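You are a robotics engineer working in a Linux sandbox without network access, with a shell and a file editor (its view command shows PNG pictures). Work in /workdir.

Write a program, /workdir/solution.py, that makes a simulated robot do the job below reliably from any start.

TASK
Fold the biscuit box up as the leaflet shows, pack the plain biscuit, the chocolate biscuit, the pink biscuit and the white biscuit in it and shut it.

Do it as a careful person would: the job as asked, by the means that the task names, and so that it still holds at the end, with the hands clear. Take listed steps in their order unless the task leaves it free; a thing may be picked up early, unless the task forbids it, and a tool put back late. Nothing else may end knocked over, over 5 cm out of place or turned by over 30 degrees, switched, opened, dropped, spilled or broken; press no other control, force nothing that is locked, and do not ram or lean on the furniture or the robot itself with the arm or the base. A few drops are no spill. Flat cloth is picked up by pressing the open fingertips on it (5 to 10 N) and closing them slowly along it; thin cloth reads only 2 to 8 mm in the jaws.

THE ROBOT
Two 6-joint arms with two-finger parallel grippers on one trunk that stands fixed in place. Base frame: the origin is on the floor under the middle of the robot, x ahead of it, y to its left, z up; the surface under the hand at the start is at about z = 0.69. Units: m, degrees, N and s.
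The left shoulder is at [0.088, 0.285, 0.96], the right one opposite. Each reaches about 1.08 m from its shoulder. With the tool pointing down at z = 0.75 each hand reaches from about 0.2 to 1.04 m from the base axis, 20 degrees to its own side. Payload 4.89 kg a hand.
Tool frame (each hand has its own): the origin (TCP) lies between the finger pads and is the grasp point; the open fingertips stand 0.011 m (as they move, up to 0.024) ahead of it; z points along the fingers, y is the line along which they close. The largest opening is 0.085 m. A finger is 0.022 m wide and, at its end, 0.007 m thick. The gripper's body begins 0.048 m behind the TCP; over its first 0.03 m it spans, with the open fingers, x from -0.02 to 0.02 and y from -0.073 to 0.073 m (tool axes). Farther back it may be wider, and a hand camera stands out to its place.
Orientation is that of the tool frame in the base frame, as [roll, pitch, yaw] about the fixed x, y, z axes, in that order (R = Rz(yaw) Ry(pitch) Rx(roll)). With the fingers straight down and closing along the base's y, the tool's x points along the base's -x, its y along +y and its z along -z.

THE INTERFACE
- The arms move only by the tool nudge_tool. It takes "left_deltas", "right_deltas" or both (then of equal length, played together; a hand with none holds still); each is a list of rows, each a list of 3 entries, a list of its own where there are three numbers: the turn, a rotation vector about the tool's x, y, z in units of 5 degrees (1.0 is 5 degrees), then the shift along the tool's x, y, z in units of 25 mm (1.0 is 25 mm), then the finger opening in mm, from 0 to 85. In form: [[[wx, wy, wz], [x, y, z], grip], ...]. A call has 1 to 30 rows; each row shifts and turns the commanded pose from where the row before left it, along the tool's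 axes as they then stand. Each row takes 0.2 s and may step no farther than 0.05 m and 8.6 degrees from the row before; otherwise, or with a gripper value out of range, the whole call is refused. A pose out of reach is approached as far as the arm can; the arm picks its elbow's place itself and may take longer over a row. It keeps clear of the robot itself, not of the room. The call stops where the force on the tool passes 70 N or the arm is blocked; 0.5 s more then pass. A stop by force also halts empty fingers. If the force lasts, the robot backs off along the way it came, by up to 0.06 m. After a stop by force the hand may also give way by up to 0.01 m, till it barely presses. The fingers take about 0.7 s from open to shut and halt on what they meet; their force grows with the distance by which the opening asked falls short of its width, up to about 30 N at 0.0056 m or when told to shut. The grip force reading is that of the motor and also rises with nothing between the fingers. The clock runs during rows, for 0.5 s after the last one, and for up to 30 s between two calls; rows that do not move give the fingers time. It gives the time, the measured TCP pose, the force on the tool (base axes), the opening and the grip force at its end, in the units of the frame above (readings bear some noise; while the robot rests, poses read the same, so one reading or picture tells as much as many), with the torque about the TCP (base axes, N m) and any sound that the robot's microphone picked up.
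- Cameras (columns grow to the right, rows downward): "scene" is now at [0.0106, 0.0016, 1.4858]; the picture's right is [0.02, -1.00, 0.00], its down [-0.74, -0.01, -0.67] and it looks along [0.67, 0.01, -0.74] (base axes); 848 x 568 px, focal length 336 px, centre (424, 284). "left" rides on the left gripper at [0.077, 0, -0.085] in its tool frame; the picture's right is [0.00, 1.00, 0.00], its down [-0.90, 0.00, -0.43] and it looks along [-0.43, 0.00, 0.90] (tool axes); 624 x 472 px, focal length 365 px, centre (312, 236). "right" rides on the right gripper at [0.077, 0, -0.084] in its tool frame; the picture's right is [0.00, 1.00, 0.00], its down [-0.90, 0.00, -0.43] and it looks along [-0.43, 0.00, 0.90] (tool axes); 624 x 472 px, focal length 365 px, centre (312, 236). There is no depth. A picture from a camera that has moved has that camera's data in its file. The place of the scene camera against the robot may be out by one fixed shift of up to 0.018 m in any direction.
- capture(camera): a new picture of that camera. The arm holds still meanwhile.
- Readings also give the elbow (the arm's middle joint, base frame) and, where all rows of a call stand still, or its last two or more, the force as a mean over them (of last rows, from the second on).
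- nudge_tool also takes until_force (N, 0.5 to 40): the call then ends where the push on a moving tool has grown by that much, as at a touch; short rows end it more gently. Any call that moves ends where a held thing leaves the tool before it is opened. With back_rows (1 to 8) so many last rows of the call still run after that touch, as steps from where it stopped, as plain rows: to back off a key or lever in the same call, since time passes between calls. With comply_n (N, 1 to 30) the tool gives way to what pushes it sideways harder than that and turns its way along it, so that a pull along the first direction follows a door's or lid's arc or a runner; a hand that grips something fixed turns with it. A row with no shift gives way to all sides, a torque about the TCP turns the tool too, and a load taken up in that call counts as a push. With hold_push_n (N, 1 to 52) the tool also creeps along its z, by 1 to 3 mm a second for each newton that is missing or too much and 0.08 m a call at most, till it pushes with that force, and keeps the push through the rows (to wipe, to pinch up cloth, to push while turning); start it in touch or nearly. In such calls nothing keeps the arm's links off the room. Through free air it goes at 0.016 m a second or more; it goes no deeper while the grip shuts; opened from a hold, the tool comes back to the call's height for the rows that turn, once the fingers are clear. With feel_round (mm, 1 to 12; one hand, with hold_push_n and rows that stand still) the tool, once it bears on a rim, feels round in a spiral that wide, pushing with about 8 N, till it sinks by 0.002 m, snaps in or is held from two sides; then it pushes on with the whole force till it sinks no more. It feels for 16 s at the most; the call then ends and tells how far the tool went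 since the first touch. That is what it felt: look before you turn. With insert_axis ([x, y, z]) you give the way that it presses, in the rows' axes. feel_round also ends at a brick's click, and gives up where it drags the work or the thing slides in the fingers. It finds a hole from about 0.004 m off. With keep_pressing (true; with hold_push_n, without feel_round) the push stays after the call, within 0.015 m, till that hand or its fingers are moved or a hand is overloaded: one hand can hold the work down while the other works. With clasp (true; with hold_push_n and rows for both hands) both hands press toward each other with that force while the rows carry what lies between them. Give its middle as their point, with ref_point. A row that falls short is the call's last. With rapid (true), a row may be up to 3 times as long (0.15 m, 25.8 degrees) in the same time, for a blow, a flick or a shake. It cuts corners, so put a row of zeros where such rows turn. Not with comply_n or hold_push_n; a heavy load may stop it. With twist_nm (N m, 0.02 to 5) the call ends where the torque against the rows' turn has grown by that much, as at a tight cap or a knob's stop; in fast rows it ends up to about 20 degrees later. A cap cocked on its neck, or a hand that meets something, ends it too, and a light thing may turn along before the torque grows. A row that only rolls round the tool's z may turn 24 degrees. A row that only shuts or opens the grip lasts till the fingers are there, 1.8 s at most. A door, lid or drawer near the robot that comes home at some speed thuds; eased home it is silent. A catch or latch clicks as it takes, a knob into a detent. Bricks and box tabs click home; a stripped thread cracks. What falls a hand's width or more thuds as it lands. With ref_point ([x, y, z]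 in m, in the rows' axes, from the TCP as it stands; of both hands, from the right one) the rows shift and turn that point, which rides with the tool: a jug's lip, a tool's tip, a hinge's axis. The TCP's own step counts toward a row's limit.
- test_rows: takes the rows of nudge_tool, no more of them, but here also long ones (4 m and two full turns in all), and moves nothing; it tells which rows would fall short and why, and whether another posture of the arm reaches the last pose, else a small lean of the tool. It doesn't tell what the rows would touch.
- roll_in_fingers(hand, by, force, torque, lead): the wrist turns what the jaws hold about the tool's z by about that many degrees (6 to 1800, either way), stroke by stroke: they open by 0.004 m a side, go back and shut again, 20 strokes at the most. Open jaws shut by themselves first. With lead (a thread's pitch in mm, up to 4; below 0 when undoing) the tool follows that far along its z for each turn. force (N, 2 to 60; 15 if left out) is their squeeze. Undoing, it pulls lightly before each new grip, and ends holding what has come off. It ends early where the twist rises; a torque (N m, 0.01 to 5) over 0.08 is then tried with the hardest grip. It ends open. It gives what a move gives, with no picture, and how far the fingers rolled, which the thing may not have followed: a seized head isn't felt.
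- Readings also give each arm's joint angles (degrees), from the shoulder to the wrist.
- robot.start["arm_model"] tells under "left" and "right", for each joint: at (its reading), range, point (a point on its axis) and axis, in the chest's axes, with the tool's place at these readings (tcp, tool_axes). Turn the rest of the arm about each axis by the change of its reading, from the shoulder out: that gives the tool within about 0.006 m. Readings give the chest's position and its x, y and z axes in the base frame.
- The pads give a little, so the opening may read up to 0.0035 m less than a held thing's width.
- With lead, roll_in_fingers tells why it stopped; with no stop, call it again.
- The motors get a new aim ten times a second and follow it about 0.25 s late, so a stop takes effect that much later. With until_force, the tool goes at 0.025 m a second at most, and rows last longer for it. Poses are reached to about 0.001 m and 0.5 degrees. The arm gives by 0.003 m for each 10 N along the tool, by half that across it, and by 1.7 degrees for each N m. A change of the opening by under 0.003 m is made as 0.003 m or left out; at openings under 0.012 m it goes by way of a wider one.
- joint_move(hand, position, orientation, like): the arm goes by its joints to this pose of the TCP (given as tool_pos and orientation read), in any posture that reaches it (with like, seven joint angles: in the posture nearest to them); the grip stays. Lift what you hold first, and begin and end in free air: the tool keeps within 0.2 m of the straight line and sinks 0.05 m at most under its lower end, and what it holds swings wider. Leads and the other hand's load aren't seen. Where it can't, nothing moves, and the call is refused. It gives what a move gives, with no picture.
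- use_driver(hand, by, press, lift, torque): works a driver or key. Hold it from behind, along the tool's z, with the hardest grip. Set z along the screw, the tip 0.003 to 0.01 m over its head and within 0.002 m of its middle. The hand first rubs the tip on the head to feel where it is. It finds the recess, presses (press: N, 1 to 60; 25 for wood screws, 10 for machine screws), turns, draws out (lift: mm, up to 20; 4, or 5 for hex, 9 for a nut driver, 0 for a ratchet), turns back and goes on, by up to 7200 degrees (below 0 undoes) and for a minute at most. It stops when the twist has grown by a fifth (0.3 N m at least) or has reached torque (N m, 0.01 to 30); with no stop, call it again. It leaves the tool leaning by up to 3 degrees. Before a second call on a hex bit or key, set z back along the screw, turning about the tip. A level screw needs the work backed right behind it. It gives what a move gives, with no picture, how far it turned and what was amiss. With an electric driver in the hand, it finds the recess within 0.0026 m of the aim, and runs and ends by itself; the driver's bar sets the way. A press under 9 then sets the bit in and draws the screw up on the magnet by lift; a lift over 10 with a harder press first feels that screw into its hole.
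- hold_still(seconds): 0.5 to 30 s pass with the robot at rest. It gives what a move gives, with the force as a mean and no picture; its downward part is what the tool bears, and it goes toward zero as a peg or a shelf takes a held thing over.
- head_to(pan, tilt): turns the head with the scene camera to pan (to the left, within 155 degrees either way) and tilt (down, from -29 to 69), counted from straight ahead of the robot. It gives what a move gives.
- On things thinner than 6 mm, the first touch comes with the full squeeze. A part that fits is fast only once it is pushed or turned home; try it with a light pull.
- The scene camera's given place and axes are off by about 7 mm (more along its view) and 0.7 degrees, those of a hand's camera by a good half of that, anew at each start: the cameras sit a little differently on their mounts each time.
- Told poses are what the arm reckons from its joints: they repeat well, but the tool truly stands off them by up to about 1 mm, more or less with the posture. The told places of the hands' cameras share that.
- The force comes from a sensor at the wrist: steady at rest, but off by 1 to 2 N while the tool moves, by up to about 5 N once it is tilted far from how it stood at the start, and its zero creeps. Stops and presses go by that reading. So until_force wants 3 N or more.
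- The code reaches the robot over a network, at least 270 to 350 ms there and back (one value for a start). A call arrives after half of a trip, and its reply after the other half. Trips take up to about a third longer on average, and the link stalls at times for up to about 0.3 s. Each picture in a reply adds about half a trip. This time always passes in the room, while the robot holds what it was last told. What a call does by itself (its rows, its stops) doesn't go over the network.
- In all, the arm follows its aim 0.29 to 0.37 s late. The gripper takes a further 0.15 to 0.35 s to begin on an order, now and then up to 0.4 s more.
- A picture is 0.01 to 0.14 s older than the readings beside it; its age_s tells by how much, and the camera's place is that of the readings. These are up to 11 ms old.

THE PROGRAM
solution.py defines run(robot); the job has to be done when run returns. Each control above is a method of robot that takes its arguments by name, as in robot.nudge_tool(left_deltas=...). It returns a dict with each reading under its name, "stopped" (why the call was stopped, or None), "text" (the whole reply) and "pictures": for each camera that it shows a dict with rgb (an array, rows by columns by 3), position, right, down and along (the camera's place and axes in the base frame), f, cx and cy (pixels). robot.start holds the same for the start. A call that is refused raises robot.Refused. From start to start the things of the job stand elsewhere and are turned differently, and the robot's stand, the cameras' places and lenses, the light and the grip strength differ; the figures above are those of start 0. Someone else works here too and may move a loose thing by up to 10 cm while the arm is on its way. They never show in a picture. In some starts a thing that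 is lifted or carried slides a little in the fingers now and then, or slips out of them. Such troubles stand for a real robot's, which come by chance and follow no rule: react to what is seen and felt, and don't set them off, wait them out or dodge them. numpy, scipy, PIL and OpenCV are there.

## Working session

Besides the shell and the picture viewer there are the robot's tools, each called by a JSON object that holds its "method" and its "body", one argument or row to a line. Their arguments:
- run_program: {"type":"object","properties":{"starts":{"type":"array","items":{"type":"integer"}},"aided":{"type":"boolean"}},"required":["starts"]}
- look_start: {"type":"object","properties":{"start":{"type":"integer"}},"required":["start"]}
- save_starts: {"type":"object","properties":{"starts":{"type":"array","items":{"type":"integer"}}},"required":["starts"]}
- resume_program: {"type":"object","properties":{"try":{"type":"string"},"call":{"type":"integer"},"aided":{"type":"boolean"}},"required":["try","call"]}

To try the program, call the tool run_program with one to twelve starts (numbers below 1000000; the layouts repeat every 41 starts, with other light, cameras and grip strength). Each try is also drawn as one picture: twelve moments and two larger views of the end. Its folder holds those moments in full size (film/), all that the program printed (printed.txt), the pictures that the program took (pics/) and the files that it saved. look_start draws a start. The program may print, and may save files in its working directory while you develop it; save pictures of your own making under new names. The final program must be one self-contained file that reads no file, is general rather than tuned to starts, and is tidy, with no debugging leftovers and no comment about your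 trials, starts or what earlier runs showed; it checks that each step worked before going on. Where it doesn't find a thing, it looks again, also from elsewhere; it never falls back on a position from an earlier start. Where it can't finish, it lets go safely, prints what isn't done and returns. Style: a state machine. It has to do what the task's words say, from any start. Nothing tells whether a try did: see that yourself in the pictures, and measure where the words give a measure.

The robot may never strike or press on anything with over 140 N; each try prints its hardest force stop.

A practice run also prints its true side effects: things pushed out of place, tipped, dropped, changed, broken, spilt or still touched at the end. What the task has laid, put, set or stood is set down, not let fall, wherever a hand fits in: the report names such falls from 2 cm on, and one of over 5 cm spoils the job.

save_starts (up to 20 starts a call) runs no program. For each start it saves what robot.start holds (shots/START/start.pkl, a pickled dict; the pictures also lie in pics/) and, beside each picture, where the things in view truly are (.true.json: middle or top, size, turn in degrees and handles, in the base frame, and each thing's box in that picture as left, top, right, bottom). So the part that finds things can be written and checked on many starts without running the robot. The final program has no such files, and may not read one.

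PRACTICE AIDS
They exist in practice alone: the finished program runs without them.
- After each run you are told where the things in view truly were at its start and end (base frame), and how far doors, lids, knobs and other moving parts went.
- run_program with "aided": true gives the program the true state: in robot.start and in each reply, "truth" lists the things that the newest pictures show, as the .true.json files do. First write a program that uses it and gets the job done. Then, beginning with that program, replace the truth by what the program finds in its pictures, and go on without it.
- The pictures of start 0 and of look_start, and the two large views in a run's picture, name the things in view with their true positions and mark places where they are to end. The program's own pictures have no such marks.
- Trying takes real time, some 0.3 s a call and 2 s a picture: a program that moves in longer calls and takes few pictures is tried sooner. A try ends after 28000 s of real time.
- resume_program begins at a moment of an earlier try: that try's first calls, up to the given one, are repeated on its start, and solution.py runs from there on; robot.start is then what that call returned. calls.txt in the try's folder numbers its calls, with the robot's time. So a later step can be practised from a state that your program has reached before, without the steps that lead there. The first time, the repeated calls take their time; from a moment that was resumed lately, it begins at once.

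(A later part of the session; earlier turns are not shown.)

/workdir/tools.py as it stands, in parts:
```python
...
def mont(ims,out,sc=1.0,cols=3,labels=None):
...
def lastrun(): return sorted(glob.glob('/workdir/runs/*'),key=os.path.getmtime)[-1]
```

{"method": "run_program", "body": {
  "starts": [3],
  "aided": true
}}

```text
start 3: the program ran to its end; ended at 53 s after 29 calls; force stops 0; side effects: box is still touched; picture: runs/004_start3/film.png
truly, at the start (base frame, m): biscuit box middle [0.664, -0.13, 0.691], turned -90.0 degrees; plain biscuit middle [0.713, 0.172, 0.708], turned 33.0 degrees; biscuit box inside top [0.666, -0.13, 0.693], turned -90.0 degrees; chocolate biscuit middle [0.664, 0.242, 0.708], turned 83.0 degrees; pink biscuit middle [0.635, 0.121, 0.708], turned 133.0 degrees; white biscuit middle [0.586, 0.191, 0.708], turned -177.0 degrees; biscuit tray middle [0.65, 0.182, 0.694], turned 123.0 degrees; box leaflet middle [0.93, 0.237, 0.823], turned -93.0 degrees; biscuit box right side middle [0.664, -0.242, 0.691], turned to -0.0 degrees (shut 90.0, open 0.0); biscuit box right front ear middle [0.562, -0.242, 0.691], turned to -0.0 degrees (shut 90.0, open 0.0); biscuit box front wall middle [0.562, -0.13, 0.691], turned to -0.0 degrees (shut 90.0, open 0.0); biscuit box wall top middle [0.533, -0.13, 0.691], turned to -0.0 degrees (shut 90.0, open 0.0); biscuit box inner wall middle [0.505, -0.13, 0.691], turned to -0.0 degrees (shut 90.0, open 0.0); biscuit box right back ear middle [0.766, -0.242, 0.691], turned to 0.0 degrees (shut 90.0, open 0.0); biscuit box back wall middle [0.767, -0.13, 0.691], turned to -0.0 degrees (shut 90.0, open 0.0); biscuit box left side middle [0.664, -0.018, 0.691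], turned to -0.0 degrees (shut 90.0, open 0.0)
truly, at the end (base frame, m): biscuit box middle [0.665, -0.131, 0.691], turned -90.0 degrees; plain biscuit middle [0.713, 0.172, 0.708], turned 33.0 degrees; biscuit box inside top [0.667, -0.131, 0.693], turned -90.0 degrees; pink biscuit middle [0.635, 0.121, 0.708], turned 133.0 degrees; white biscuit middle [0.586, 0.191, 0.708], turned -177.0 degrees; biscuit box right side middle [0.665, -0.243, 0.692], turned to 0.0 degrees (shut 90.0, open 0.0); biscuit box left side middle [0.665, -0.019, 0.692], turned to 0.0 degrees (shut 90.0, open 0.0); biscuit box front wall middle [0.563, -0.131, 0.692], turned to 0.0 degrees (shut 90.0, open 0.0); biscuit box back wall middle [0.767, -0.131, 0.691], turned to 0.0 degrees (shut 90.0, open 0.0); biscuit box right front ear middle [0.562, -0.243, 0.692], turned to 0.0 degrees (shut 90.0, open 0.0); biscuit box right back ear middle [0.767, -0.243, 0.692], turned to 0.0 degrees (shut 90.0, open 0.0); biscuit box left back ear middle [0.767, -0.019, 0.692], turned to 0.0 degrees (shut 90.0, open 0.0); biscuit box left front ear middle [0.562, -0.019, 0.692], turned to 0.0 degrees (shut 90.0, open 0.0); biscuit box wall top middle [0.534, -0.131, 0.692], turned to -0.0 degrees (shut 90.0, open 0.0); biscuit box inner wall middle [0.505, -0.131, 0.692], turned to -0.0 degrees (shut 90.0, open 0.0); biscuit box lid middle [0.864, -0.131, 0.691], turned to -0.0 degrees (shut 90.0, open 0.0)
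truly, parts that move: biscuit box right side turns from 90 (shut) to 0 (open) degrees: -0 at the start, -0 to -0 on the way, 0 at the end; biscuit box right front ear turns from 90 (shut) to 0 (open) degrees: -0 at the start, -0 to -0 on the way, 0 at the end; biscuit box front wall turns from 90 (shut) to 0 (open) degrees: -0 at the start, -0 to -0 on the way, 0 at the end; biscuit box wall top turns from 90 (shut) to 0 (open) degrees: -0 at the start, -0 to -0 on the way, -0 at the end; biscuit box inner wall turns from 90 (shut) to 0 (open) degrees: -0 at the start, -0 to -0 on the way, -0 at the end; biscuit box right back ear turns from 90 (shut) to 0 (open) degrees: 0 at the start, 0 to 0 on the way, 0 at the end; biscuit box back wall turns from 90 (shut) to 0 (open) degrees: -0 at the start, -0 to -0 on the way, 0 at the end; biscuit box left side turns from 90 (shut) to 0 (open) degrees: -0 at the start, -0 to -0 on the way, 0 at the end
row's line, as far along as the tool got
row 0 [   0.3 -160.1   24. ] [0.  0.6 0.7] 0.0 None 9.5 []
row 0 [   0.3 -160.1   24. ] [0.  0.4 0.6] 0.0 None 11.3 []
row 1 [   0.3 -160.1   24. ] [-0.6  0.4  3. ] 0.0 None 13.2 []
row 0 [   0.3 -160.1   24. ] [-0.5  0.4  3.1] 0.0 None 15.1 []
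row 1 [   0.3 -160.1   24. ] [-1.2  0.3  5.4] 0.0 None 16.9 []
row 0 [   0.3 -160.1   24. ] [-1.1  0.2  5.6] 0.0 None 18.8 []
row 0 [   0.3 -160.1   24. ] [-1.   0.1  5.6] 0.0 None 20.6 []
row -1 [   0.3 -160.1   24. ] [-0.2  0.2  3.1] 0.0 None 22.6 []
row -1 [   0.3 -160.1   24. ] [0.  0.6 0.6] 0.0 None 24.4 []
row -1 [   0.2 -160.1   25.2] [-0.1  0.3  0.3] 0.0 None 26.2 []
row -1 [   0.3 -160.1   26.2] [-0.1  0.5 -0.4] 0.0 None 28.1 []
row -1 [ 1.000e-01 -1.598e+02  2.710e+01] [ 0.1  0.2 -0.1] 0.0 None 30.0 []
row 0 [ 1.000e-01 -1.598e+02  2.700e+01] [ 0.3  0.1 -0.2] 0.0 None 31.8 []
row 0.5 [ 1.000e-01 -1.598e+02  2.700e+01] [ 0.2  0.1 -0.1] 0.0 None 33.7 []
row 0.5 [   0.2 -160.    26.1] [ 0.1  0.4 -0.1] 0.0 None 35.6 []
row 0.5 [   0.2 -160.    26.1] [0.  0.2 0. ] 0.0 None 37.5 []
row 0.5 [ 1.00e-01 -1.60e+02  2.51e+01] [-0.2  0.3  0.5] 0.0 None 39.3 []
row 0.5 [ 1.00e-01 -1.60e+02  2.51e+01] [0.  0.3 0.2] 0.0 None 41.2 []
right at [ 0.6641 -0.2904  0.7494] err [ 0.1 -0.4 -0.6] F [0.1, 0.2, -0.2] t 43.0 []
left at [ 0.6631 -0.1004  0.8404] err [-0.9 -0.4  0.4] F [0.4, 0.0, 1.3] t 46.7 []
left at [ 0.6648 -0.1004  0.7254] err [ 0.8 -0.4  0.4] F [0.1, -0.6, 1.1] t 48.4 []
above [ 0.8 29.6 35.4] [ 0.1 -0.6  1.1] 0.0 None 48.4 []
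press [ 0.9 27.7 28.5] [-1.3  3.   9.7] 0.0 None 51.5 []
t: 51.5
left_tool_pos: [0.6649, -0.1023, 0.7185]
left_orientation: [179.9, 15.0, 90.1]
left_wrist_force: [-1.3, 3.0, 9.7]
left_mean force: [-0.74, 2.13, 7.35]
left_still pressing with: 10
left_ft_torque: [0.2, 0.14, -0.01]
left_width: 0.0
left_finger_force: 18.1
left_joint angles: [27.1, 56.1, 0.0, 75.0, 138.1, 76.7, -62.0]
left_elbow: [0.3709, 0.253, 1.197]
right_tool_pos: [0.6641, -0.2901, 0.7495]
right_orientation: [179.9, 0.0, -90.1]
right_wrist_force: [0.4, 0.0, 0.0]
right_mean force: [0.12, 0.25, -0.25]
right_ft_torque: [-0.02, 0.06, -0.01]
right_width: 0.0
right_finger_force: 22.9
right_joint angles: [-0.4, 37.4, 0.0, 103.8, 141.1, 90.0, -90.3]
right_elbow: [0.318, -0.4152, 1.2971]
left joints allow a turn about the tool's z of: [110.0, -230.0]
chest position: [-0.0004, 0.0, 0.96]
chest axes: [[1.0, 0.0, 0.0002], [0.0, 1.0, -0.0001], [-0.0002, 0.0001, 1.0]]
head pan, tilt: [-0.2, 50.4]
```

```bash
cd /workdir; R=$(ls -td runs/* | head -1); grep -v -e '^left_[eojwf]' -e '^chest' -e '^head' -e elbow $R/printed.txt | cut -c1-250; python3 -c "
from tools import *
r=lastrun(); fs=sorted(glob.glob(r+'/pics/*.png'))[3:]
mont([Image.open(f).convert('RGB').rotate(0 if 'scene' in f else 180) for f in fs],'w/a.png',0.9,2)"
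```

```text
right at [ 0.6638 -0.2901  0.7896] err [-0.2 -0.1 -0.4] F [0.4, 0.6, 0.5] t 3.6 []
right at [ 0.6641 -0.2901  0.7252] err [ 0.1 -0.1  0.2] F [0.0, 0.4, 0.7] t 5.1 []
above [ 1.000e-01 -1.601e+02  3.520e+01] [0.  0.4 0.7] 0.0 None 5.1 []
stopped stopped in row 8 (right hand): the force on the tool changed by as much as was asked; the commanded pose now lies on the row's line, as far along as the tool got
right at [ 0.6643 -0.2901  0.714 ] err [ 0.3 -0.1 14. ] F [0.1, 0.5, 1.3] t 7.6 []
touch [   0.3 -160.1   24. ] [0.1 0.5 1.3] 0.0 stopped in row 8 (right hand): the force on the tool changed by as much as was asked; the commanded pose now lies on the row's line, as far along as the tool got 7.6 []
t: 7.6
left_tool_pos: [0.6631, 0.3494, 0.931]
right_tool_pos: [0.6643, -0.2901, 0.714]
right_orientation: [179.9, 0.0, -90.1]
right_wrist_force: [0.1, 0.5, 1.3]
right_ft_torque: [-0.07, 0.02, 0.01]
right_width: 0.0
right_finger_force: 22.2
right_joint angles: [-0.4, 41.4, 0.0, 104.0, 145.2, 90.0, -90.3]
right joints allow a turn about the tool's z of: [260.0, -80.0]
stopped in row 8 (right hand): the force on the tool changed by as much as was asked; the commanded pose now lies on the row's line, as far along as the tool got
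row 0 [   0.3 -160.1   24. ] [0.  0.6 0.7] 0.0 None 9.5 []
row 0 [   0.3 -160.1   24. ] [0.  0.4 0.6] 0.0 None 11.3 []
row 1 [   0.3 -160.1   24. ] [-0.6  0.4  3. ] 0.0 None 13.2 []
row 0 [   0.3 -160.1   24. ] [-0.5  0.4  3.1] 0.0 None 15.1 []
row 1 [   0.3 -160.1   24. ] [-1.2  0.3  5.4] 0.0 None 16.9 []
row 0 [   0.3 -160.1   24. ] [-1.1  0.2  5.6] 0.0 None 18.8 []
row 0 [   0.3 -160.1   24. ] [-1.   0.1  5.6] 0.0 None 20.6 []
row -1 [   0.3 -160.1   24. ] [-0.2  0.2  3.1] 0.0 None 22.6 []
row -1 [   0.3 -160.1   24. ] [0.  0.6 0.6] 0.0 None 24.4 []
row -1 [   0.2 -160.1   25.2] [-0.1  0.3  0.3] 0.0 None 26.2 []
row -1 [   0.3 -160.1   26.2] [-0.1  0.5 -0.4] 0.0 None 28.1 []
row -1 [ 1.000e-01 -1.598e+02  2.710e+01] [ 0.1  0.2 -0.1] 0.0 None 30.0 []
row 0 [ 1.000e-01 -1.598e+02  2.700e+01] [ 0.3  0.1 -0.2] 0.0 None 31.8 []
row 0.5 [ 1.000e-01 -1.598e+02  2.700e+01] [ 0.2  0.1 -0.1] 0.0 None 33.7 []
row 0.5 [   0.2 -160.    26.1] [ 0.1  0.4 -0.1] 0.0 None 35.6 []
row 0.5 [   0.2 -160.    26.1] [0.  0.2 0. ] 0.0 None 37.5 []
row 0.5 [ 1.00e-01 -1.60e+02  2.51e+01] [-0.2  0.3  0.5] 0.0 None 39.3 []
row 0.5 [ 1.00e-01 -1.60e+02  2.51e+01] [0.  0.3 0.2] 0.0 None 41.2 []
right at [ 0.6641 -0.2904  0.7494] err [ 0.1 -0.4 -0.6] F [0.1, 0.2, -0.2] t 43.0 []
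left at [ 0.6631 -0.1004  0.8404] err [-0.9 -0.4  0.4] F [0.4, 0.0, 1.3] t 46.7 []
left at [ 0.6648 -0.1004  0.7254] err [ 0.8 -0.4  0.4] F [0.1, -0.6, 1.1] t 48.4 []
above [ 0.8 29.6 35.4] [ 0.1 -0.6  1.1] 0.0 None 48.4 []
press [ 0.9 27.7 28.5] [-1.3  3.   9.7] 0.0 None 51.5 []
t: 51.5
left_tool_pos: [0.6649, -0.1023, 0.7185]
left_mean force: [-0.74, 2.13, 7.35]
left_still pressing with: 10
right_tool_pos: [0.6641, -0.2901, 0.7495]
right_orientation: [179.9, 0.0, -90.1]
right_wrist_force: [0.4, 0.0, 0.0]
right_mean force: [0.12, 0.25, -0.25]
right_ft_torque: [-0.02, 0.06, -0.01]
right_width: 0.0
right_finger_force: 22.9
right_joint angles: [-0.4, 37.4, 0.0, 103.8, 141.1, 90.0, -90.3]
left joints allow a turn about the tool's z of: [110.0, -230.0]
```

View /workdir/w/a.png

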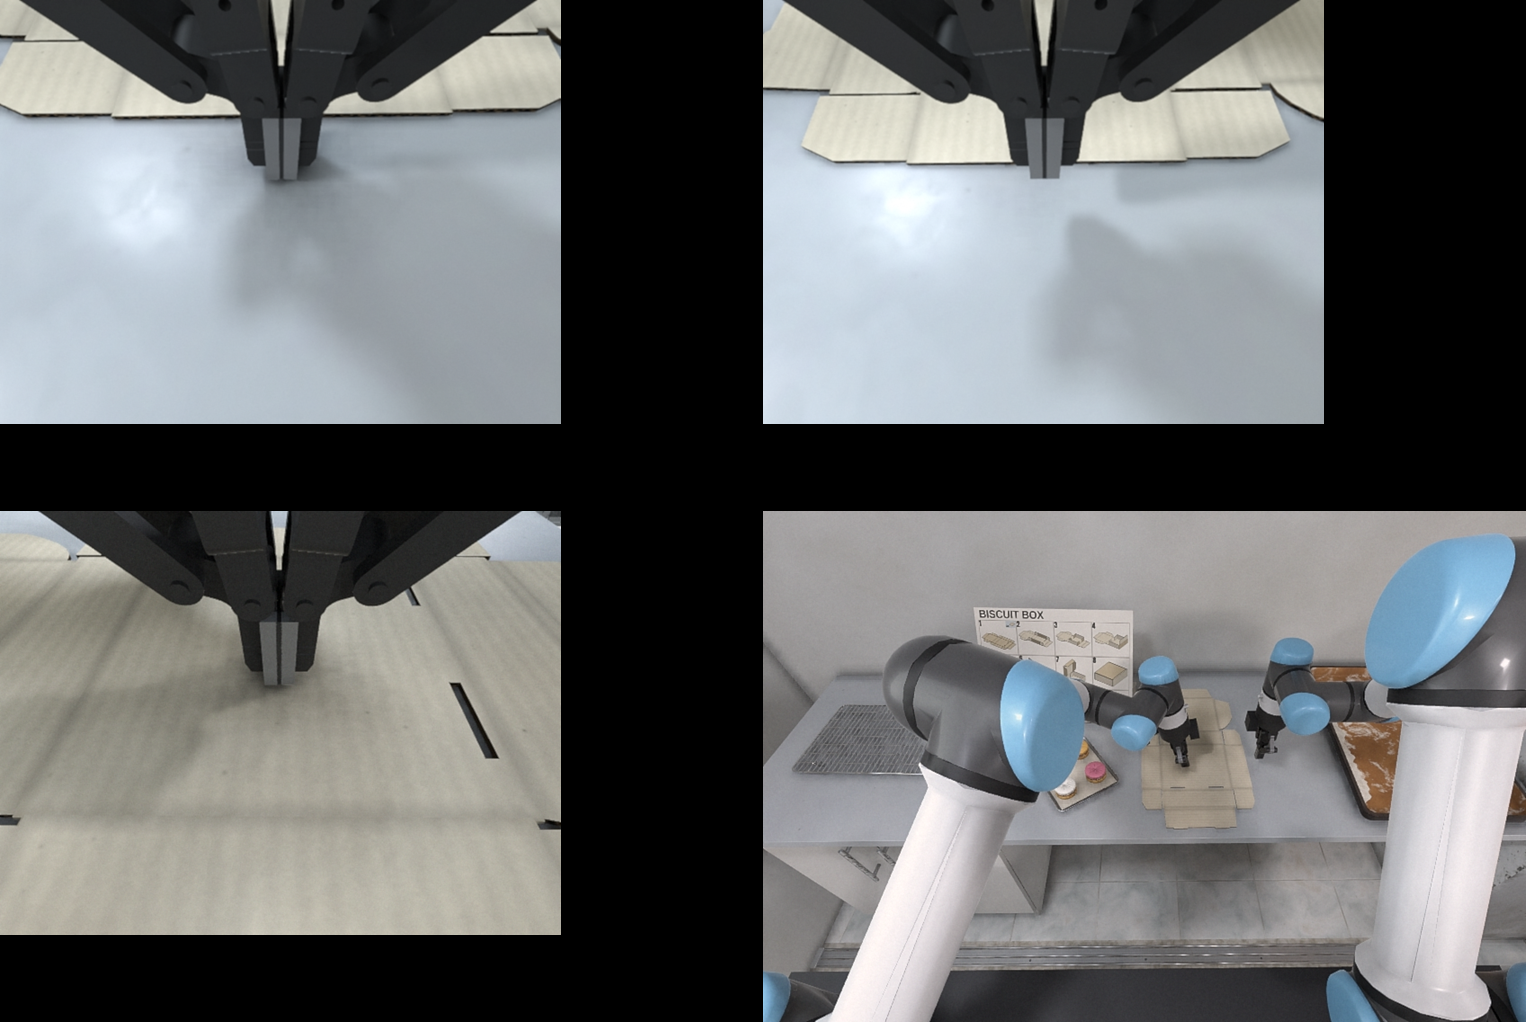

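```bash
cd /workdir
cat > lib0.py <<'EOF'
import numpy as np, json
from scipy.spatial.transform import Rotation as Rot
from PIL import Image
np.set_printoptions(suppress=True,linewidth=200)
DOWN=np.diag([-1.,1.,-1.])
HANDS=('left','right')
_log=open('log.txt','w')
def log(*a): print(*a,file=_log,flush=True)
def rot(axis,deg):
    a=np.array({'x':[1,0,0],'y':[0,1,0],'z':[0,0,1]}[axis] if isinstance(axis,str) else axis,float)
    return Rot.from_rotvec(a/np.linalg.norm(a)*np.radians(deg)).as_matrix()
def ori(yaw,lean=0,roll=0):
    "yaw: heading of tool -x; lean>0: tip ahead of wrist along the heading; roll>0: tip to the left of the wrist"
    return rot('z',yaw)@rot('y',-lean)@rot('x',roll)@DOWN
SHORT={'right side':'RS','left side':'LS','right front ear':'RF','left front ear':'LF','right back ear':'RB','left back ear':'LB','front wall':'FW','wall top':'WT','inner wall':'IW','back wall':'BW','lid':'LID','lid flap':'FL','right lid wing':'RW','left lid wing':'LW'}
class Bot:
    """Works in the box frame, mm; positions are of the shut fingertips' end (24 mm ahead of TCP)."""
    def __init__(s,robot):
        s.r=robot; s.last=robot.start; s.n=0
        s.grip={h:float(np.clip(round(s.last[h+'_width']*1000),0,85)) for h in HANDS}
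        s.cmd={}; s.sync(); s.truth={}; s.upd(s.last); s.o=np.array([0,0,.69]); s.Rb=np.eye(3)
    def upd(s,r):
        s.truth={t['name']:t for t in r.get('truth',[])} or s.truth
    def frame(s):
        t=s.truth['biscuit box']; s.o=np.array(t['centre']); s.o[2]=0.69; s.Rb=rot('z',t['yaw']+90)
    def meas(s,h):
        return np.array(s.last[h+'_tool_pos'],float),Rot.from_euler('xyz',s.last[h+'_orientation'],degrees=True).as_matrix()
    def sync(s,*hs):
        for h in hs or HANDS: s.cmd[h]=s.meas(h)
    def tobox(s,p,R): return s.Rb.T@(p+R[:,2]*0.024-s.o)*1000,s.Rb.T@R
    def tip(s,h): return s.tobox(*s.cmd[h])
    def tipm(s,h): return s.tobox(*s.meas(h))
    def F(s,h): return s.Rb.T@np.array(s.last[h+'_wrist_force'])
    def angles(s): return ' '.join(f"{SHORT[n[12:]]}={t['now']:.0f}" for n,t in s.truth.items() if 'now' in t and abs(t['now'])>0.5)
    def boxpose(s):
        t=s.truth.get('biscuit box')
        if not t: return ''
        d=s.Rb.T@(np.array(t['centre'])-s.o)*1000
        return f"box({d[0]:.0f},{d[1]:.0f},{d[2]:.0f},y{t['yaw']+90-np.degrees(np.arctan2(s.Rb[1,0],s.Rb[0,0])):.0f},t{t['tilt']})"
    def show(s,tag,hs=HANDS):
        f=lambda v,k:'('+','.join(f'{x:.{k}f}' for x in v)+')'
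        snd=[l for l in s.last['text'].split('\n') if 'sound' in l or 'heard' in l or 'short' in l]
        log(f'#{s.n}',tag,*[f"{h[0].upper()}{f(s.tipm(h)[0],1)} F{f(s.F(h),1)}" for h in hs],s.angles(),s.boxpose(),(s.last['stopped'] or '')[:90],*snd)
    def path(s,tag='',step=40,turn=7,left=None,right=None,**kw):
        """waypoints: (tip, R or None, grip or None)"""
        W={h:w for h,w in(('left',left),('right',right)) if w}
        cur={h:s.tip(h)+(s.grip[h],) for h in W}; seq={h:[] for h in W}
        for i in range(max(len(w) for w in W.values())):
            tg={}; n=1
            for h,w in W.items():
                x=(tuple(w[i])+(None,None))[:3] if i<len(w) else (None,None,None)
                tg[h]=tuple(c if v is None else v for v,c in zip(x,cur[h])); tg[h]=(np.array(tg[h][0],float),)+tg[h][1:]
                ang=np.degrees(Rot.from_matrix(cur[h][1].T@tg[h][1]).magnitude())
                n=max(n,int(np.ceil(np.linalg.norm(tg[h][0]-cur[h][0])/step-1e-6)),int(np.ceil(ang/turn-1e-6)))
            for h in W:
                p0,R0,_=cur[h]; p1,R1,g=tg[h]; rv=Rot.from_matrix(R0.T@R1).as_rotvec()
                for k in range(1,n+1):
                    R=s.Rb@R0@Rot.from_rotvec(rv*k/n).as_matrix()
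                    seq[h].append((s.o+s.Rb@(p0+(p1-p0)*k/n)/1000-R[:,2]*0.024,R,g))
                cur[h]=tg[h]
        N=len(next(iter(seq.values())))
        for i in range(0,N,30):
            args={}
            for h in W:
                p,R=s.cmd[h]; rows=[]
                for p1,R1,g in seq[h][i:i+30]:
                    rows.append([list(np.degrees(Rot.from_matrix(R.T@R1).as_rotvec())/5),list(R.T@(p1-p)/0.025),float(g)]); p,R=p1,R1
                args[h+'_deltas']=rows; s.cmd[h]=(p,R); s.grip[h]=g
            s.last=s.r.nudge_tool(**args,**kw); s.n+=1; s.upd(s.last)
            if s.last['stopped'] or 'hold_push_n' in kw or 'comply_n' in kw: s.sync(*W)
            if s.last['stopped']: break
        for h in W:
            e=np.linalg.norm(s.meas(h)[0]-s.cmd[h][0])*1000
            if e>6: log('  OFF',h,round(e,1),[l for l in s.last['text'].split('\n') if not l.startswith(('left_','right_','chest','head','t:'))])
        if tag is not None: s.show(tag,list(W))
        return s.last['stopped']
    def go(s,h,p,R=None,g=None,tag='',**kw): return s.path(tag,**{h:[(p,R,g)]},**kw)
    def by(s,h,d,R=None,g=None,**kw): return s.go(h,s.tip(h)[0]+np.array(d,float),R,g,**kw)
    def snap(s,*cams):
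        for c in cams:
            r=s.r.capture(camera=c); s.n+=1; s.upd(r)
        return r['pictures'][c]
EOF
cat > solution.py <<'EOF'
import sys; sys.path.insert(0,'/workdir')
from lib0 import *
def run(robot):
    b=Bot(robot); b.frame()
    b.path('hover',left=[((0,50,100),ori(-90,15),0),((0,50,12),)],right=[((0,-160,100),ori(90),0),((0,-160,8),)])
    b.go('left',(0,50,0),until_force=4,step=2); b.by('left',(0,0,-5),tag='hold')
    b.go('right',(0,-160,-5),until_force=3,step=2); z=b.tip('right')[0][2]
    b.go('right',(0,-152,z+0.7))
    b.snap('scene')
    b.go('right',(0,-140,z+0.7),until_force=3,step=1,tag='edge')
    p=b.tip('right')[0]
    L=51.2
    p=p+[0,0.7,0]
    b.go('right',p,tag='press')
    for th in (5,10,15,20,30,40,50):
        t=np.radians(th)
        b.go('right',p+[0,L*(1-np.cos(t)),L*np.sin(t)],tag=f'th{th}',step=3)
        if th in(10,30,50): b.snap('right')
    b.by('right',(0,-30,10),tag='off'); b.by('right',(0,0,0)); robot.hold_still(seconds=10); b.by('right',(0,0,0)); b.snap('right','scene')
EOF
cat > v.sh <<'EOF'
#!/bin/bash
# v.sh [scale] [cols] [first] : log of the last run and a montage of its pictures
cd /workdir; R=$(ls -td runs/* | head -1); cat $R/log.txt | cut -c1-260
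python3 -c "
from tools import *
r='$R'; fs=sorted(glob.glob(r+'/pics/*.png'))[${3:-3}:]
def op(f):
    im=Image.open(f).convert('RGB')
    return im.crop((250,140,650,443)).resize((624,472),Image.LANCZOS) if 'scene' in f else im.rotate(180)
if fs: mont([op(f) for f in fs],'w/a.png',${1:-0.7},${2:-3},[os.path.basename(f)[:-4] for f in fs])"
EOF
chmod +x v.sh
```

```text
(no output)
```

{"method": "run_program", "body": {
  "starts": [3],
  "aided": true
}}

```text
start 3: the program ran to its end; ended at 45 s after 24 calls; force stops 0; side effects: box is still touched; picture: runs/005_start3/film.png
truly, at the start (base frame, m): biscuit box middle [0.664, -0.13, 0.691], turned -90.0 degrees; plain biscuit middle [0.713, 0.172, 0.708], turned 33.0 degrees; biscuit box inside top [0.666, -0.13, 0.693], turned -90.0 degrees; chocolate biscuit middle [0.664, 0.242, 0.708], turned 83.0 degrees; pink biscuit middle [0.635, 0.121, 0.708], turned 133.0 degrees; white biscuit middle [0.586, 0.191, 0.708], turned -177.0 degrees; biscuit tray middle [0.65, 0.182, 0.694], turned 123.0 degrees; box leaflet middle [0.93, 0.237, 0.823], turned -93.0 degrees; biscuit box right side middle [0.664, -0.242, 0.691], turned to -0.0 degrees (shut 90.0, open 0.0); biscuit box right front ear middle [0.562, -0.242, 0.691], turned to -0.0 degrees (shut 90.0, open 0.0); biscuit box front wall middle [0.562, -0.13, 0.691], turned to -0.0 degrees (shut 90.0, open 0.0); biscuit box wall top middle [0.533, -0.13, 0.691], turned to -0.0 degrees (shut 90.0, open 0.0); biscuit box inner wall middle [0.505, -0.13, 0.691], turned to -0.0 degrees (shut 90.0, open 0.0); biscuit box right back ear middle [0.766, -0.242, 0.691], turned to 0.0 degrees (shut 90.0, open 0.0); biscuit box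 back wall middle [0.767, -0.13, 0.691], turned to -0.0 degrees (shut 90.0, open 0.0); biscuit box left side middle [0.664, -0.018, 0.691], turned to -0.0 degrees (shut 90.0, open 0.0)
truly, at the end (base frame, m): biscuit box middle [0.665, -0.121, 0.691], turned -91.0 degrees; plain biscuit middle [0.713, 0.172, 0.708], turned 33.0 degrees; biscuit box inside top [0.667, -0.121, 0.693], turned -91.0 degrees; chocolate biscuit middle [0.664, 0.242, 0.708], turned 83.0 degrees; pink biscuit middle [0.635, 0.121, 0.708], turned 133.0 degrees; white biscuit middle [0.586, 0.191, 0.708], turned -177.0 degrees; biscuit box left side middle [0.666, -0.009, 0.692], turned to 0.2 degrees (shut 90.0, open 0.0); biscuit box right side middle [0.664, -0.233, 0.692], turned to 1.0 degrees (shut 90.0, open 0.0); biscuit box front wall middle [0.563, -0.119, 0.691], turned to -0.0 degrees (shut 90.0, open 0.0); biscuit box back wall middle [0.767, -0.122, 0.691], turned to -0.0 degrees (shut 90.0, open 0.0); biscuit box left front ear middle [0.564, -0.007, 0.692], turned to 0.0 degrees (shut 90.0, open 0.0); biscuit box left back ear middle [0.768, -0.01, 0.692], turned to 0.0 degrees (shut 90.0, open 0.0); biscuit box right back ear middle [0.765, -0.234, 0.692], turned to 0.0 degrees (shut 90.0, open 0.0); biscuit box right front ear middle [0.561, -0.231, 0.692], turned to 0.0 degrees (shut 90.0, open 0.0); biscuit box wall top middle [0.534, -0.119, 0.691], turned to -0.0 degrees (shut 90.0, open 0.0); biscuit box inner wall middle [0.505, -0.119, 0.691], turned to 0.0 degrees (shut 90.0, open 0.0)
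truly, parts that move: biscuit box right side turns from 90 (shut) to 0 (open) degrees: -0 at the start, -0 to 1 on the way, 1 at the end; biscuit box right front ear turns from 90 (shut) to 0 (open) degrees: -0 at the start, -0 to -0 on the way, 0 at the end; biscuit box front wall turns from 90 (shut) to 0 (open) degrees: -0 at the start, -0 to -0 on the way, -0 at the end; biscuit box wall top turns from 90 (shut) to 0 (open) degrees: -0 at the start, -0 to -0 on the way, -0 at the end; biscuit box inner wall turns from 90 (shut) to 0 (open) degrees: -0 at the start, -0 to -0 on the way, 0 at the end; biscuit box right back ear turns from 90 (shut) to 0 (open) degrees: 0 at the start, 0 to 0 on the way, 0 at the end; biscuit box back wall turns from 90 (shut) to 0 (open) degrees: -0 at the start, -0 to -0 on the way, -0 at the end; biscuit box left side turns from 90 (shut) to 0 (open) degrees: -0 at the start, -0 to 0.2 on the way, 0.2 at the end
```

```bash
cd /workdir; ./v.sh
```

```text
#1 hover L(-0.1,49.4,12.9) F(0.6,-0.1,1.4) R(0.4,-160.5,7.9) F(0.1,0.5,0.2)  box(0,0,1,y0,t0) 
#2  L(-0.4,49.5,5.7) F(0.4,-0.1,2.2)  box(0,0,1,y0,t0) stopped in row 6 (left hand): the force on the tool changed by as much as was asked; the c
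#3 hold L(-0.3,49.5,5.4) F(-2.1,0.8,11.0)  box(0,0,1,y0,t0) 
#4  R(0.2,-160.3,0.2) F(0.2,0.5,0.8)  box(0,0,1,y0,t0) stopped in row 7 (right hand): the force on the tool changed by as much as was asked; the 
#5  R(0.0,-152.1,0.2) F(0.1,-0.1,0.0)  box(0,0,1,y0,t0) 
#7 edge R(0.2,-140.6,0.7) F(0.1,-1.3,0.3)  box(1,8,1,y-1,t0) 
#8 press R(0.2,-139.7,0.9) F(0.0,-1.1,0.3)  box(1,8,1,y-1,t0) 
#9 th5 R(0.2,-138.7,5.0) F(-0.1,-0.1,0.0) RS=1 box(1,9,1,y-1,t0) 
#10 th10 R(0.0,-139.1,9.3) F(0.2,0.0,-0.2) RS=1 box(1,9,1,y-1,t0) 
#12 th15 R(0.1,-137.3,13.8) F(0.1,0.1,-0.7) RS=1 box(1,9,1,y-1,t0) 
#13 th20 R(0.1,-136.1,17.8) F(0.2,0.0,-0.7) RS=1 box(1,9,1,y-1,t0) 
#14 th30 R(-0.3,-132.0,26.2) F(0.2,0.6,0.0) RS=1 box(1,9,1,y-1,t0) 
#16 th40 R(0.1,-127.3,33.5) F(0.0,0.0,-0.5) RS=1 box(1,9,1,y-1,t0) 
#17 th50 R(-0.5,-120.5,39.4) F(0.0,0.0,-0.1) RS=1 box(1,9,1,y-1,t0) 
#19 off R(-0.3,-150.5,49.1) F(-0.1,0.5,0.3) RS=1 box(1,9,1,y-1,t0) 
#20  R(-0.3,-150.6,49.1) F(0.0,0.5,0.1) RS=1 box(1,9,1,y-1,t0) 
#21  R(-0.2,-150.6,49.1) F(-0.2,0.5,-0.2) RS=1 box(1,9,1,y-1,t0) 
```

View /workdir/w/a.png

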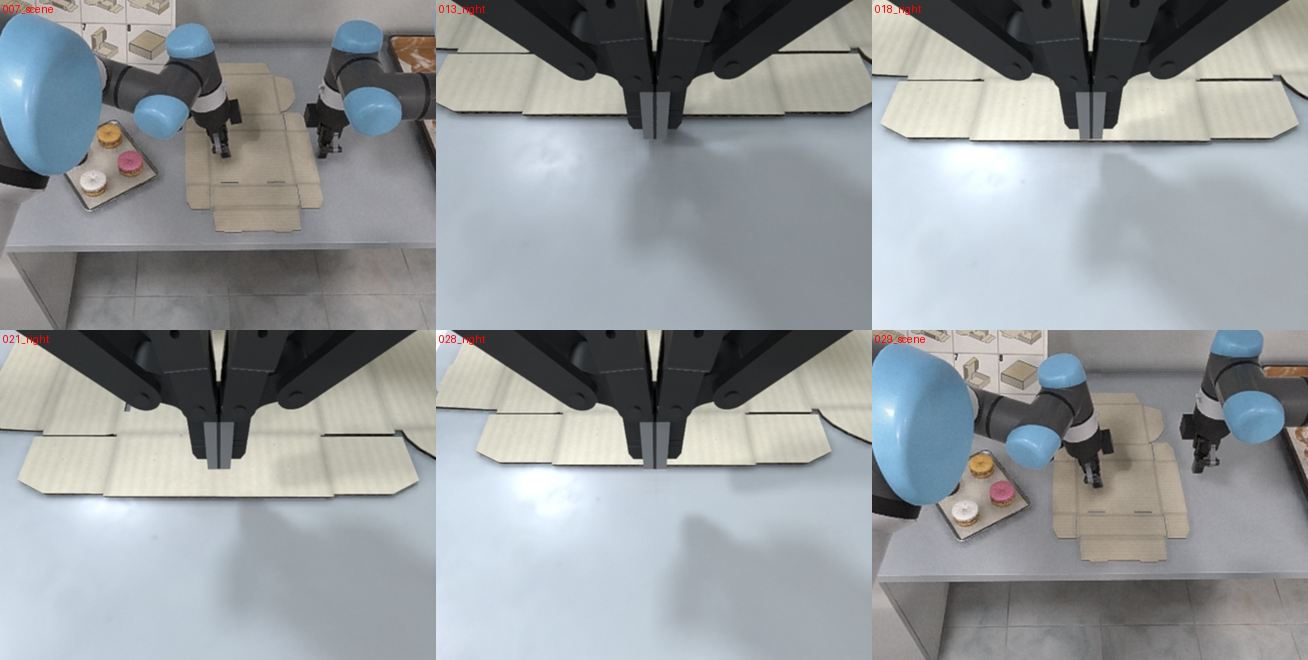

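```bash
cd /workdir; sed -i 's/if tag is not None: s.show(tag,list(W))/if tag is not None: s.show(tag)/' lib0.py
cat >> lib0.py <<'EOF'
    def press(s,h,n,rows=6,tag='press',**kw):
        s.last=s.r.nudge_tool(**{h+'_deltas':[[[0,0,0],[0,0,0],s.grip[h]]]*rows},hold_push_n=n,keep_pressing=True,**kw); s.n+=1; s.upd(s.last)
        s.sync(h); p,R=s.cmd[h]; s.cmd[h]=(p+R[:,2]*n*0.0004,R); s.show(tag)
EOF
cat > solution.py <<'EOF'
import sys; sys.path.insert(0,'/workdir')
from lib0 import *
def run(robot):
    b=Bot(robot); b.frame()
    b.path('hover',left=[((0,50,100),ori(-90,15),0),((0,50,12),)],right=[((0,-160,100),ori(90),0),((0,-160,8),)])
    b.go('left',(0,50,0),until_force=4,step=2); b.by('left',(0,0,-5),tag='hold')
    b.go('right',(0,-160,-5),until_force=3,step=2); z=b.tip('right')[0][2]
    b.go('right',(0,-152,z+0.7))
    b.press('left',20)
    b.snap('scene')
    b.go('right',(0,-144,z+0.7),until_force=3,step=1,tag='edge')
    p=b.tip('right')[0]
    L=51.2
    p=p+[0,0.7,0]
    b.go('right',p,tag='press')
    for th in (5,10,15,20,30,40,50):
        t=np.radians(th)
        b.go('right',p+[0,L*(1-np.cos(t)),L*np.sin(t)],tag=f'th{th}',step=3)
        if th in(10,30,50): b.snap('right')
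    b.by('right',(0,-30,10),tag='off'); b.by('right',(0,0,0)); robot.hold_still(seconds=10); b.by('right',(0,0,0)); b.snap('right','scene')
EOF
```

```text
(no output)
```

{"method": "run_program", "body": {
  "starts": [3],
  "aided": true
}}

```text
start 3: the program ran to its end; ended at 46 s after 25 calls; force stops 0; side effects: box is still touched; picture: runs/006_start3/film.png
truly, at the start (base frame, m): biscuit box middle [0.664, -0.13, 0.691], turned -90.0 degrees; plain biscuit middle [0.713, 0.172, 0.708], turned 33.0 degrees; biscuit box inside top [0.666, -0.13, 0.693], turned -90.0 degrees; chocolate biscuit middle [0.664, 0.242, 0.708], turned 83.0 degrees; pink biscuit middle [0.635, 0.121, 0.708], turned 133.0 degrees; white biscuit middle [0.586, 0.191, 0.708], turned -177.0 degrees; biscuit tray middle [0.65, 0.182, 0.694], turned 123.0 degrees; box leaflet middle [0.93, 0.237, 0.823], turned -93.0 degrees; biscuit box right side middle [0.664, -0.242, 0.691], turned to -0.0 degrees (shut 90.0, open 0.0); biscuit box right front ear middle [0.562, -0.242, 0.691], turned to -0.0 degrees (shut 90.0, open 0.0); biscuit box front wall middle [0.562, -0.13, 0.691], turned to -0.0 degrees (shut 90.0, open 0.0); biscuit box wall top middle [0.533, -0.13, 0.691], turned to -0.0 degrees (shut 90.0, open 0.0); biscuit box inner wall middle [0.505, -0.13, 0.691], turned to -0.0 degrees (shut 90.0, open 0.0); biscuit box right back ear middle [0.766, -0.242, 0.691], turned to 0.0 degrees (shut 90.0, open 0.0); biscuit box back wall middle [0.767, -0.13, 0.691], turned to -0.0 degrees (shut 90.0, open 0.0); biscuit box left side middle [0.664, -0.018, 0.691], turned to -0.0 degrees (shut 90.0, open 0.0)
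truly, at the end (base frame, m): biscuit box middle [0.665, -0.132, 0.691], turned -90.0 degrees; plain biscuit middle [0.713, 0.172, 0.708], turned 33.0 degrees; biscuit box inside top [0.667, -0.132, 0.693], turned -90.0 degrees; chocolate biscuit middle [0.664, 0.242, 0.708], turned 83.0 degrees; pink biscuit middle [0.635, 0.121, 0.708], turned 133.0 degrees; white biscuit middle [0.586, 0.191, 0.708], turned -177.0 degrees; biscuit box left side middle [0.666, -0.02, 0.692], turned to 0.0 degrees (shut 90.0, open 0.0); biscuit box right side middle [0.665, -0.244, 0.692], turned to 1.3 degrees (shut 90.0, open 0.0); biscuit box front wall middle [0.563, -0.132, 0.692], turned to 0.0 degrees (shut 90.0, open 0.0); biscuit box left front ear middle [0.563, -0.02, 0.692], turned to -0.0 degrees (shut 90.0, open 0.0); biscuit box left back ear middle [0.768, -0.02, 0.692], turned to 0.0 degrees (shut 90.0, open 0.0); biscuit box back wall middle [0.768, -0.132, 0.691], turned to 0.0 degrees (shut 90.0, open 0.0); biscuit box right front ear middle [0.563, -0.244, 0.692], turned to 0.0 degrees (shut 90.0, open 0.0); biscuit box right back ear middle [0.767, -0.244, 0.692], turned to 0.0 degrees (shut 90.0, open 0.0); biscuit box wall top middle [0.534, -0.132, 0.692], turned to -0.0 degrees (shut 90.0, open 0.0); biscuit box inner wall middle [0.506, -0.132, 0.692], turned to -0.0 degrees (shut 90.0, open 0.0)
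truly, parts that move: biscuit box right side turns from 90 (shut) to 0 (open) degrees: -0 at the start, -0 to 1.3 on the way, 1.3 at the end; biscuit box right front ear turns from 90 (shut) to 0 (open) degrees: -0 at the start, -0 to -0 on the way, 0 at the end; biscuit box front wall turns from 90 (shut) to 0 (open) degrees: -0 at the start, -0 to -0 on the way, 0 at the end; biscuit box wall top turns from 90 (shut) to 0 (open) degrees: -0 at the start, -0 to -0 on the way, -0 at the end; biscuit box inner wall turns from 90 (shut) to 0 (open) degrees: -0 at the start, -0 to -0 on the way, -0 at the end; biscuit box right back ear turns from 90 (shut) to 0 (open) degrees: 0 at the start, 0 to 0 on the way, 0 at the end; biscuit box back wall turns from 90 (shut) to 0 (open) degrees: -0 at the start, -0 to -0 on the way, 0 at the end; biscuit box left side turns from 90 (shut) to 0 (open) degrees: -0 at the start, -0 to -0 on the way, 0 at the end
```

```bash
cd /workdir; ./v.sh
```

```text
#1 hover L(-0.1,49.4,12.9) F(0.6,-0.1,1.4) R(0.4,-160.5,7.9) F(0.1,0.5,0.2)  box(0,0,1,y0,t0) 
#2  L(-0.4,49.5,5.7) F(0.4,-0.1,2.2) R(0.1,-160.6,7.9) F(-0.2,0.6,0.2)  box(0,0,1,y0,t0) stopped in row 6 (left hand): the force on the tool changed by as much as was asked; the c
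#3 hold L(-0.3,49.5,5.4) F(-2.1,0.8,11.0) R(-0.0,-160.5,8.1) F(0.0,0.3,0.1)  box(0,0,1,y0,t0) 
#4  L(-0.3,49.5,5.7) F(1.0,-0.4,2.5) R(0.2,-160.3,0.2) F(0.2,0.5,0.8)  box(0,0,1,y0,t0) stopped in row 7 (right hand): the force on the tool changed by as much as was asked; the 
#5  L(-0.3,49.5,5.7) F(1.1,-0.2,2.4) R(0.0,-152.1,0.2) F(0.1,-0.1,0.0)  box(0,0,1,y0,t0) 
#6 press L(0.6,48.4,5.1) F(-4.8,4.9,20.0) R(-0.3,-152.0,0.7) F(-0.2,-0.3,-0.1)  box(1,-1,1,y0,t0) 
#8 edge L(0.8,48.3,5.1) F(-4.4,4.6,20.1) R(-0.5,-149.5,1.1) F(0.5,-0.8,-0.2)  box(1,-1,1,y0,t0) stopped in row 5 (right hand): the force on the tool changed by as much as was asked; the 
#9 press L(0.8,48.3,5.1) F(-4.4,4.7,20.3) R(-0.6,-149.5,1.2) F(0.3,-0.9,-0.1)  box(1,-1,1,y0,t0) 
#10 th5 L(0.8,48.2,5.1) F(-2.0,4.4,19.7) R(-0.7,-148.1,5.3) F(-0.1,0.6,-0.3) RS=1 box(1,-2,1,y0,t0) 
#11 th10 L(0.9,48.2,5.1) F(-2.0,4.7,19.2) R(-0.6,-148.2,9.9) F(-0.2,0.2,-0.7) RS=1 box(1,-2,1,y0,t0) 
#13 th15 L(0.9,48.0,5.1) F(-1.9,4.6,19.5) R(-0.7,-147.0,14.0) F(0.2,0.5,-0.6) RS=1 box(1,-2,1,y0,t0) 
#14 th20 L(0.9,48.0,5.1) F(-1.6,4.2,19.0) R(-0.2,-145.1,18.5) F(-0.2,0.4,-0.2) RS=1 box(1,-2,1,y0,t0) 
#15 th30 L(1.0,47.9,5.1) F(-1.8,4.2,19.3) R(-0.2,-141.6,26.3) F(-0.3,0.0,0.1) RS=1 box(1,-2,1,y0,t0) 
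#17 th40 L(1.0,47.9,5.1) F(-1.5,4.2,19.5) R(-0.7,-136.8,33.1) F(0.1,0.1,-0.3) RS=1 box(1,-2,1,y0,t0) 
#18 th50 L(1.0,47.8,5.1) F(-1.4,3.8,19.4) R(-0.4,-130.1,40.1) F(0.3,-0.1,-0.3) RS=1 box(1,-2,1,y0,t0) 
#20 off L(1.0,47.8,5.1) F(-1.4,3.4,19.4) R(-0.7,-160.5,49.5) F(0.4,0.4,0.2) RS=1 box(1,-2,1,y0,t0) 
#21  L(1.1,47.8,5.1) F(-1.4,3.4,19.1) R(-0.6,-160.4,49.7) F(0.3,0.4,0.0) RS=1 box(1,-2,1,y0,t0) 
#22  L(1.0,47.7,5.0) F(-0.9,3.0,19.0) R(-0.6,-160.4,49.7) F(0.3,0.4,-0.2) RS=1 box(1,-2,1,y0,t0) 
```

```bash
cd /workdir
cat > solution.py <<'EOF'
import sys; sys.path.insert(0,'/workdir')
from lib0 import *
def run(robot):
    b=Bot(robot); b.frame()
    b.path('hover',left=[((0,50,100),ori(-90,15),0),((0,50,8),)],right=[((0,-160,100),ori(90),0),((0,-160,8),)])
    b.go('right',(0,-160,-5),until_force=3,step=2); z=b.tip('right')[0][2]
    b.go('right',(0,-154,z+0.7))
    b.press('left',25)
    b.snap('scene')
    b.go('right',(0,-144,z+0.7),until_force=3,step=1,tag='edge')
    p=b.tip('right')[0]
    L=51.2
    for k in range(4):
        p=p+[0,1,0]
        b.go('right',p,tag='press')
    for th in (5,10,15,20,30,40,50):
        t=np.radians(th)
        b.go('right',p+[0,L*(1-np.cos(t)),L*np.sin(t)],tag=f'th{th}',step=3)
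        if th in(10,30,50): b.snap('right')
    b.by('right',(0,-30,10),tag='off'); b.by('right',(0,0,0)); robot.hold_still(seconds=10); b.by('right',(0,0,0)); b.snap('right','scene')
EOF
```

```text
(no output)
```

{"method": "run_program", "body": {
  "starts": [3],
  "aided": true
}}

```text
start 3: the program ran to its end; ended at 47 s after 26 calls; force stops 0; side effects: box is still touched; picture: runs/007_start3/film.png
truly, at the start (base frame, m): biscuit box middle [0.664, -0.13, 0.691], turned -90.0 degrees; plain biscuit middle [0.713, 0.172, 0.708], turned 33.0 degrees; biscuit box inside top [0.666, -0.13, 0.693], turned -90.0 degrees; chocolate biscuit middle [0.664, 0.242, 0.708], turned 83.0 degrees; pink biscuit middle [0.635, 0.121, 0.708], turned 133.0 degrees; white biscuit middle [0.586, 0.191, 0.708], turned -177.0 degrees; biscuit tray middle [0.65, 0.182, 0.694], turned 123.0 degrees; box leaflet middle [0.93, 0.237, 0.823], turned -93.0 degrees; biscuit box right side middle [0.664, -0.242, 0.691], turned to -0.0 degrees (shut 90.0, open 0.0); biscuit box right front ear middle [0.562, -0.242, 0.691], turned to -0.0 degrees (shut 90.0, open 0.0); biscuit box front wall middle [0.562, -0.13, 0.691], turned to -0.0 degrees (shut 90.0, open 0.0); biscuit box wall top middle [0.533, -0.13, 0.691], turned to -0.0 degrees (shut 90.0, open 0.0); biscuit box inner wall middle [0.505, -0.13, 0.691], turned to -0.0 degrees (shut 90.0, open 0.0); biscuit box right back ear middle [0.766, -0.242, 0.691], turned to 0.0 degrees (shut 90.0, open 0.0); biscuit box back wall middle [0.767, -0.13, 0.691], turned to -0.0 degrees (shut 90.0, open 0.0); biscuit box left side middle [0.664, -0.018, 0.691], turned to -0.0 degrees (shut 90.0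, open 0.0)
truly, at the end (base frame, m): biscuit box middle [0.666, -0.133, 0.691], turned -90.0 degrees; plain biscuit middle [0.713, 0.172, 0.708], turned 33.0 degrees; biscuit box inside top [0.667, -0.133, 0.693], turned -90.0 degrees; chocolate biscuit middle [0.664, 0.242, 0.708], turned 83.0 degrees; pink biscuit middle [0.635, 0.121, 0.708], turned 133.0 degrees; white biscuit middle [0.586, 0.191, 0.708], turned -177.0 degrees; biscuit box left side middle [0.666, -0.02, 0.692], turned to 0.0 degrees (shut 90.0, open 0.0); biscuit box right side middle [0.665, -0.245, 0.692], turned to 0.0 degrees (shut 90.0, open 0.0); biscuit box front wall middle [0.563, -0.132, 0.692], turned to 0.0 degrees (shut 90.0, open 0.0); biscuit box left front ear middle [0.563, -0.02, 0.692], turned to 0.0 degrees (shut 90.0, open 0.0); biscuit box back wall middle [0.768, -0.133, 0.691], turned to 0.0 degrees (shut 90.0, open 0.0); biscuit box left back ear middle [0.768, -0.021, 0.692], turned to 0.0 degrees (shut 90.0, open 0.0); biscuit box right front ear middle [0.563, -0.244, 0.692], turned to 0.0 degrees (shut 90.0, open 0.0); biscuit box right back ear middle [0.767, -0.245, 0.692], turned to 0.0 degrees (shut 90.0, open 0.0); biscuit box wall top middle [0.534, -0.132, 0.692], turned to -0.0 degrees (shut 90.0, open 0.0); biscuit box inner wall middle [0.506, -0.132, 0.692], turned to -0.0 degrees (shut 90.0, open 0.0)
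truly, parts that move: biscuit box right side turns from 90 (shut) to 0 (open) degrees: -0 at the start, -0 to 9.4 on the way, 0 at the end; biscuit box right front ear turns from 90 (shut) to 0 (open) degrees: -0 at the start, -0 to -0 on the way, 0 at the end; biscuit box front wall turns from 90 (shut) to 0 (open) degrees: -0 at the start, -0 to -0 on the way, 0 at the end; biscuit box wall top turns from 90 (shut) to 0 (open) degrees: -0 at the start, -0 to -0 on the way, -0 at the end; biscuit box inner wall turns from 90 (shut) to 0 (open) degrees: -0 at the start, -0 to -0 on the way, -0 at the end; biscuit box right back ear turns from 90 (shut) to 0 (open) degrees: 0 at the start, 0 to 0 on the way, 0 at the end; biscuit box back wall turns from 90 (shut) to 0 (open) degrees: -0 at the start, -0 to -0 on the way, 0 at the end; biscuit box left side turns from 90 (shut) to 0 (open) degrees: -0 at the start, -0 to -0 on the way, 0 at the end
```

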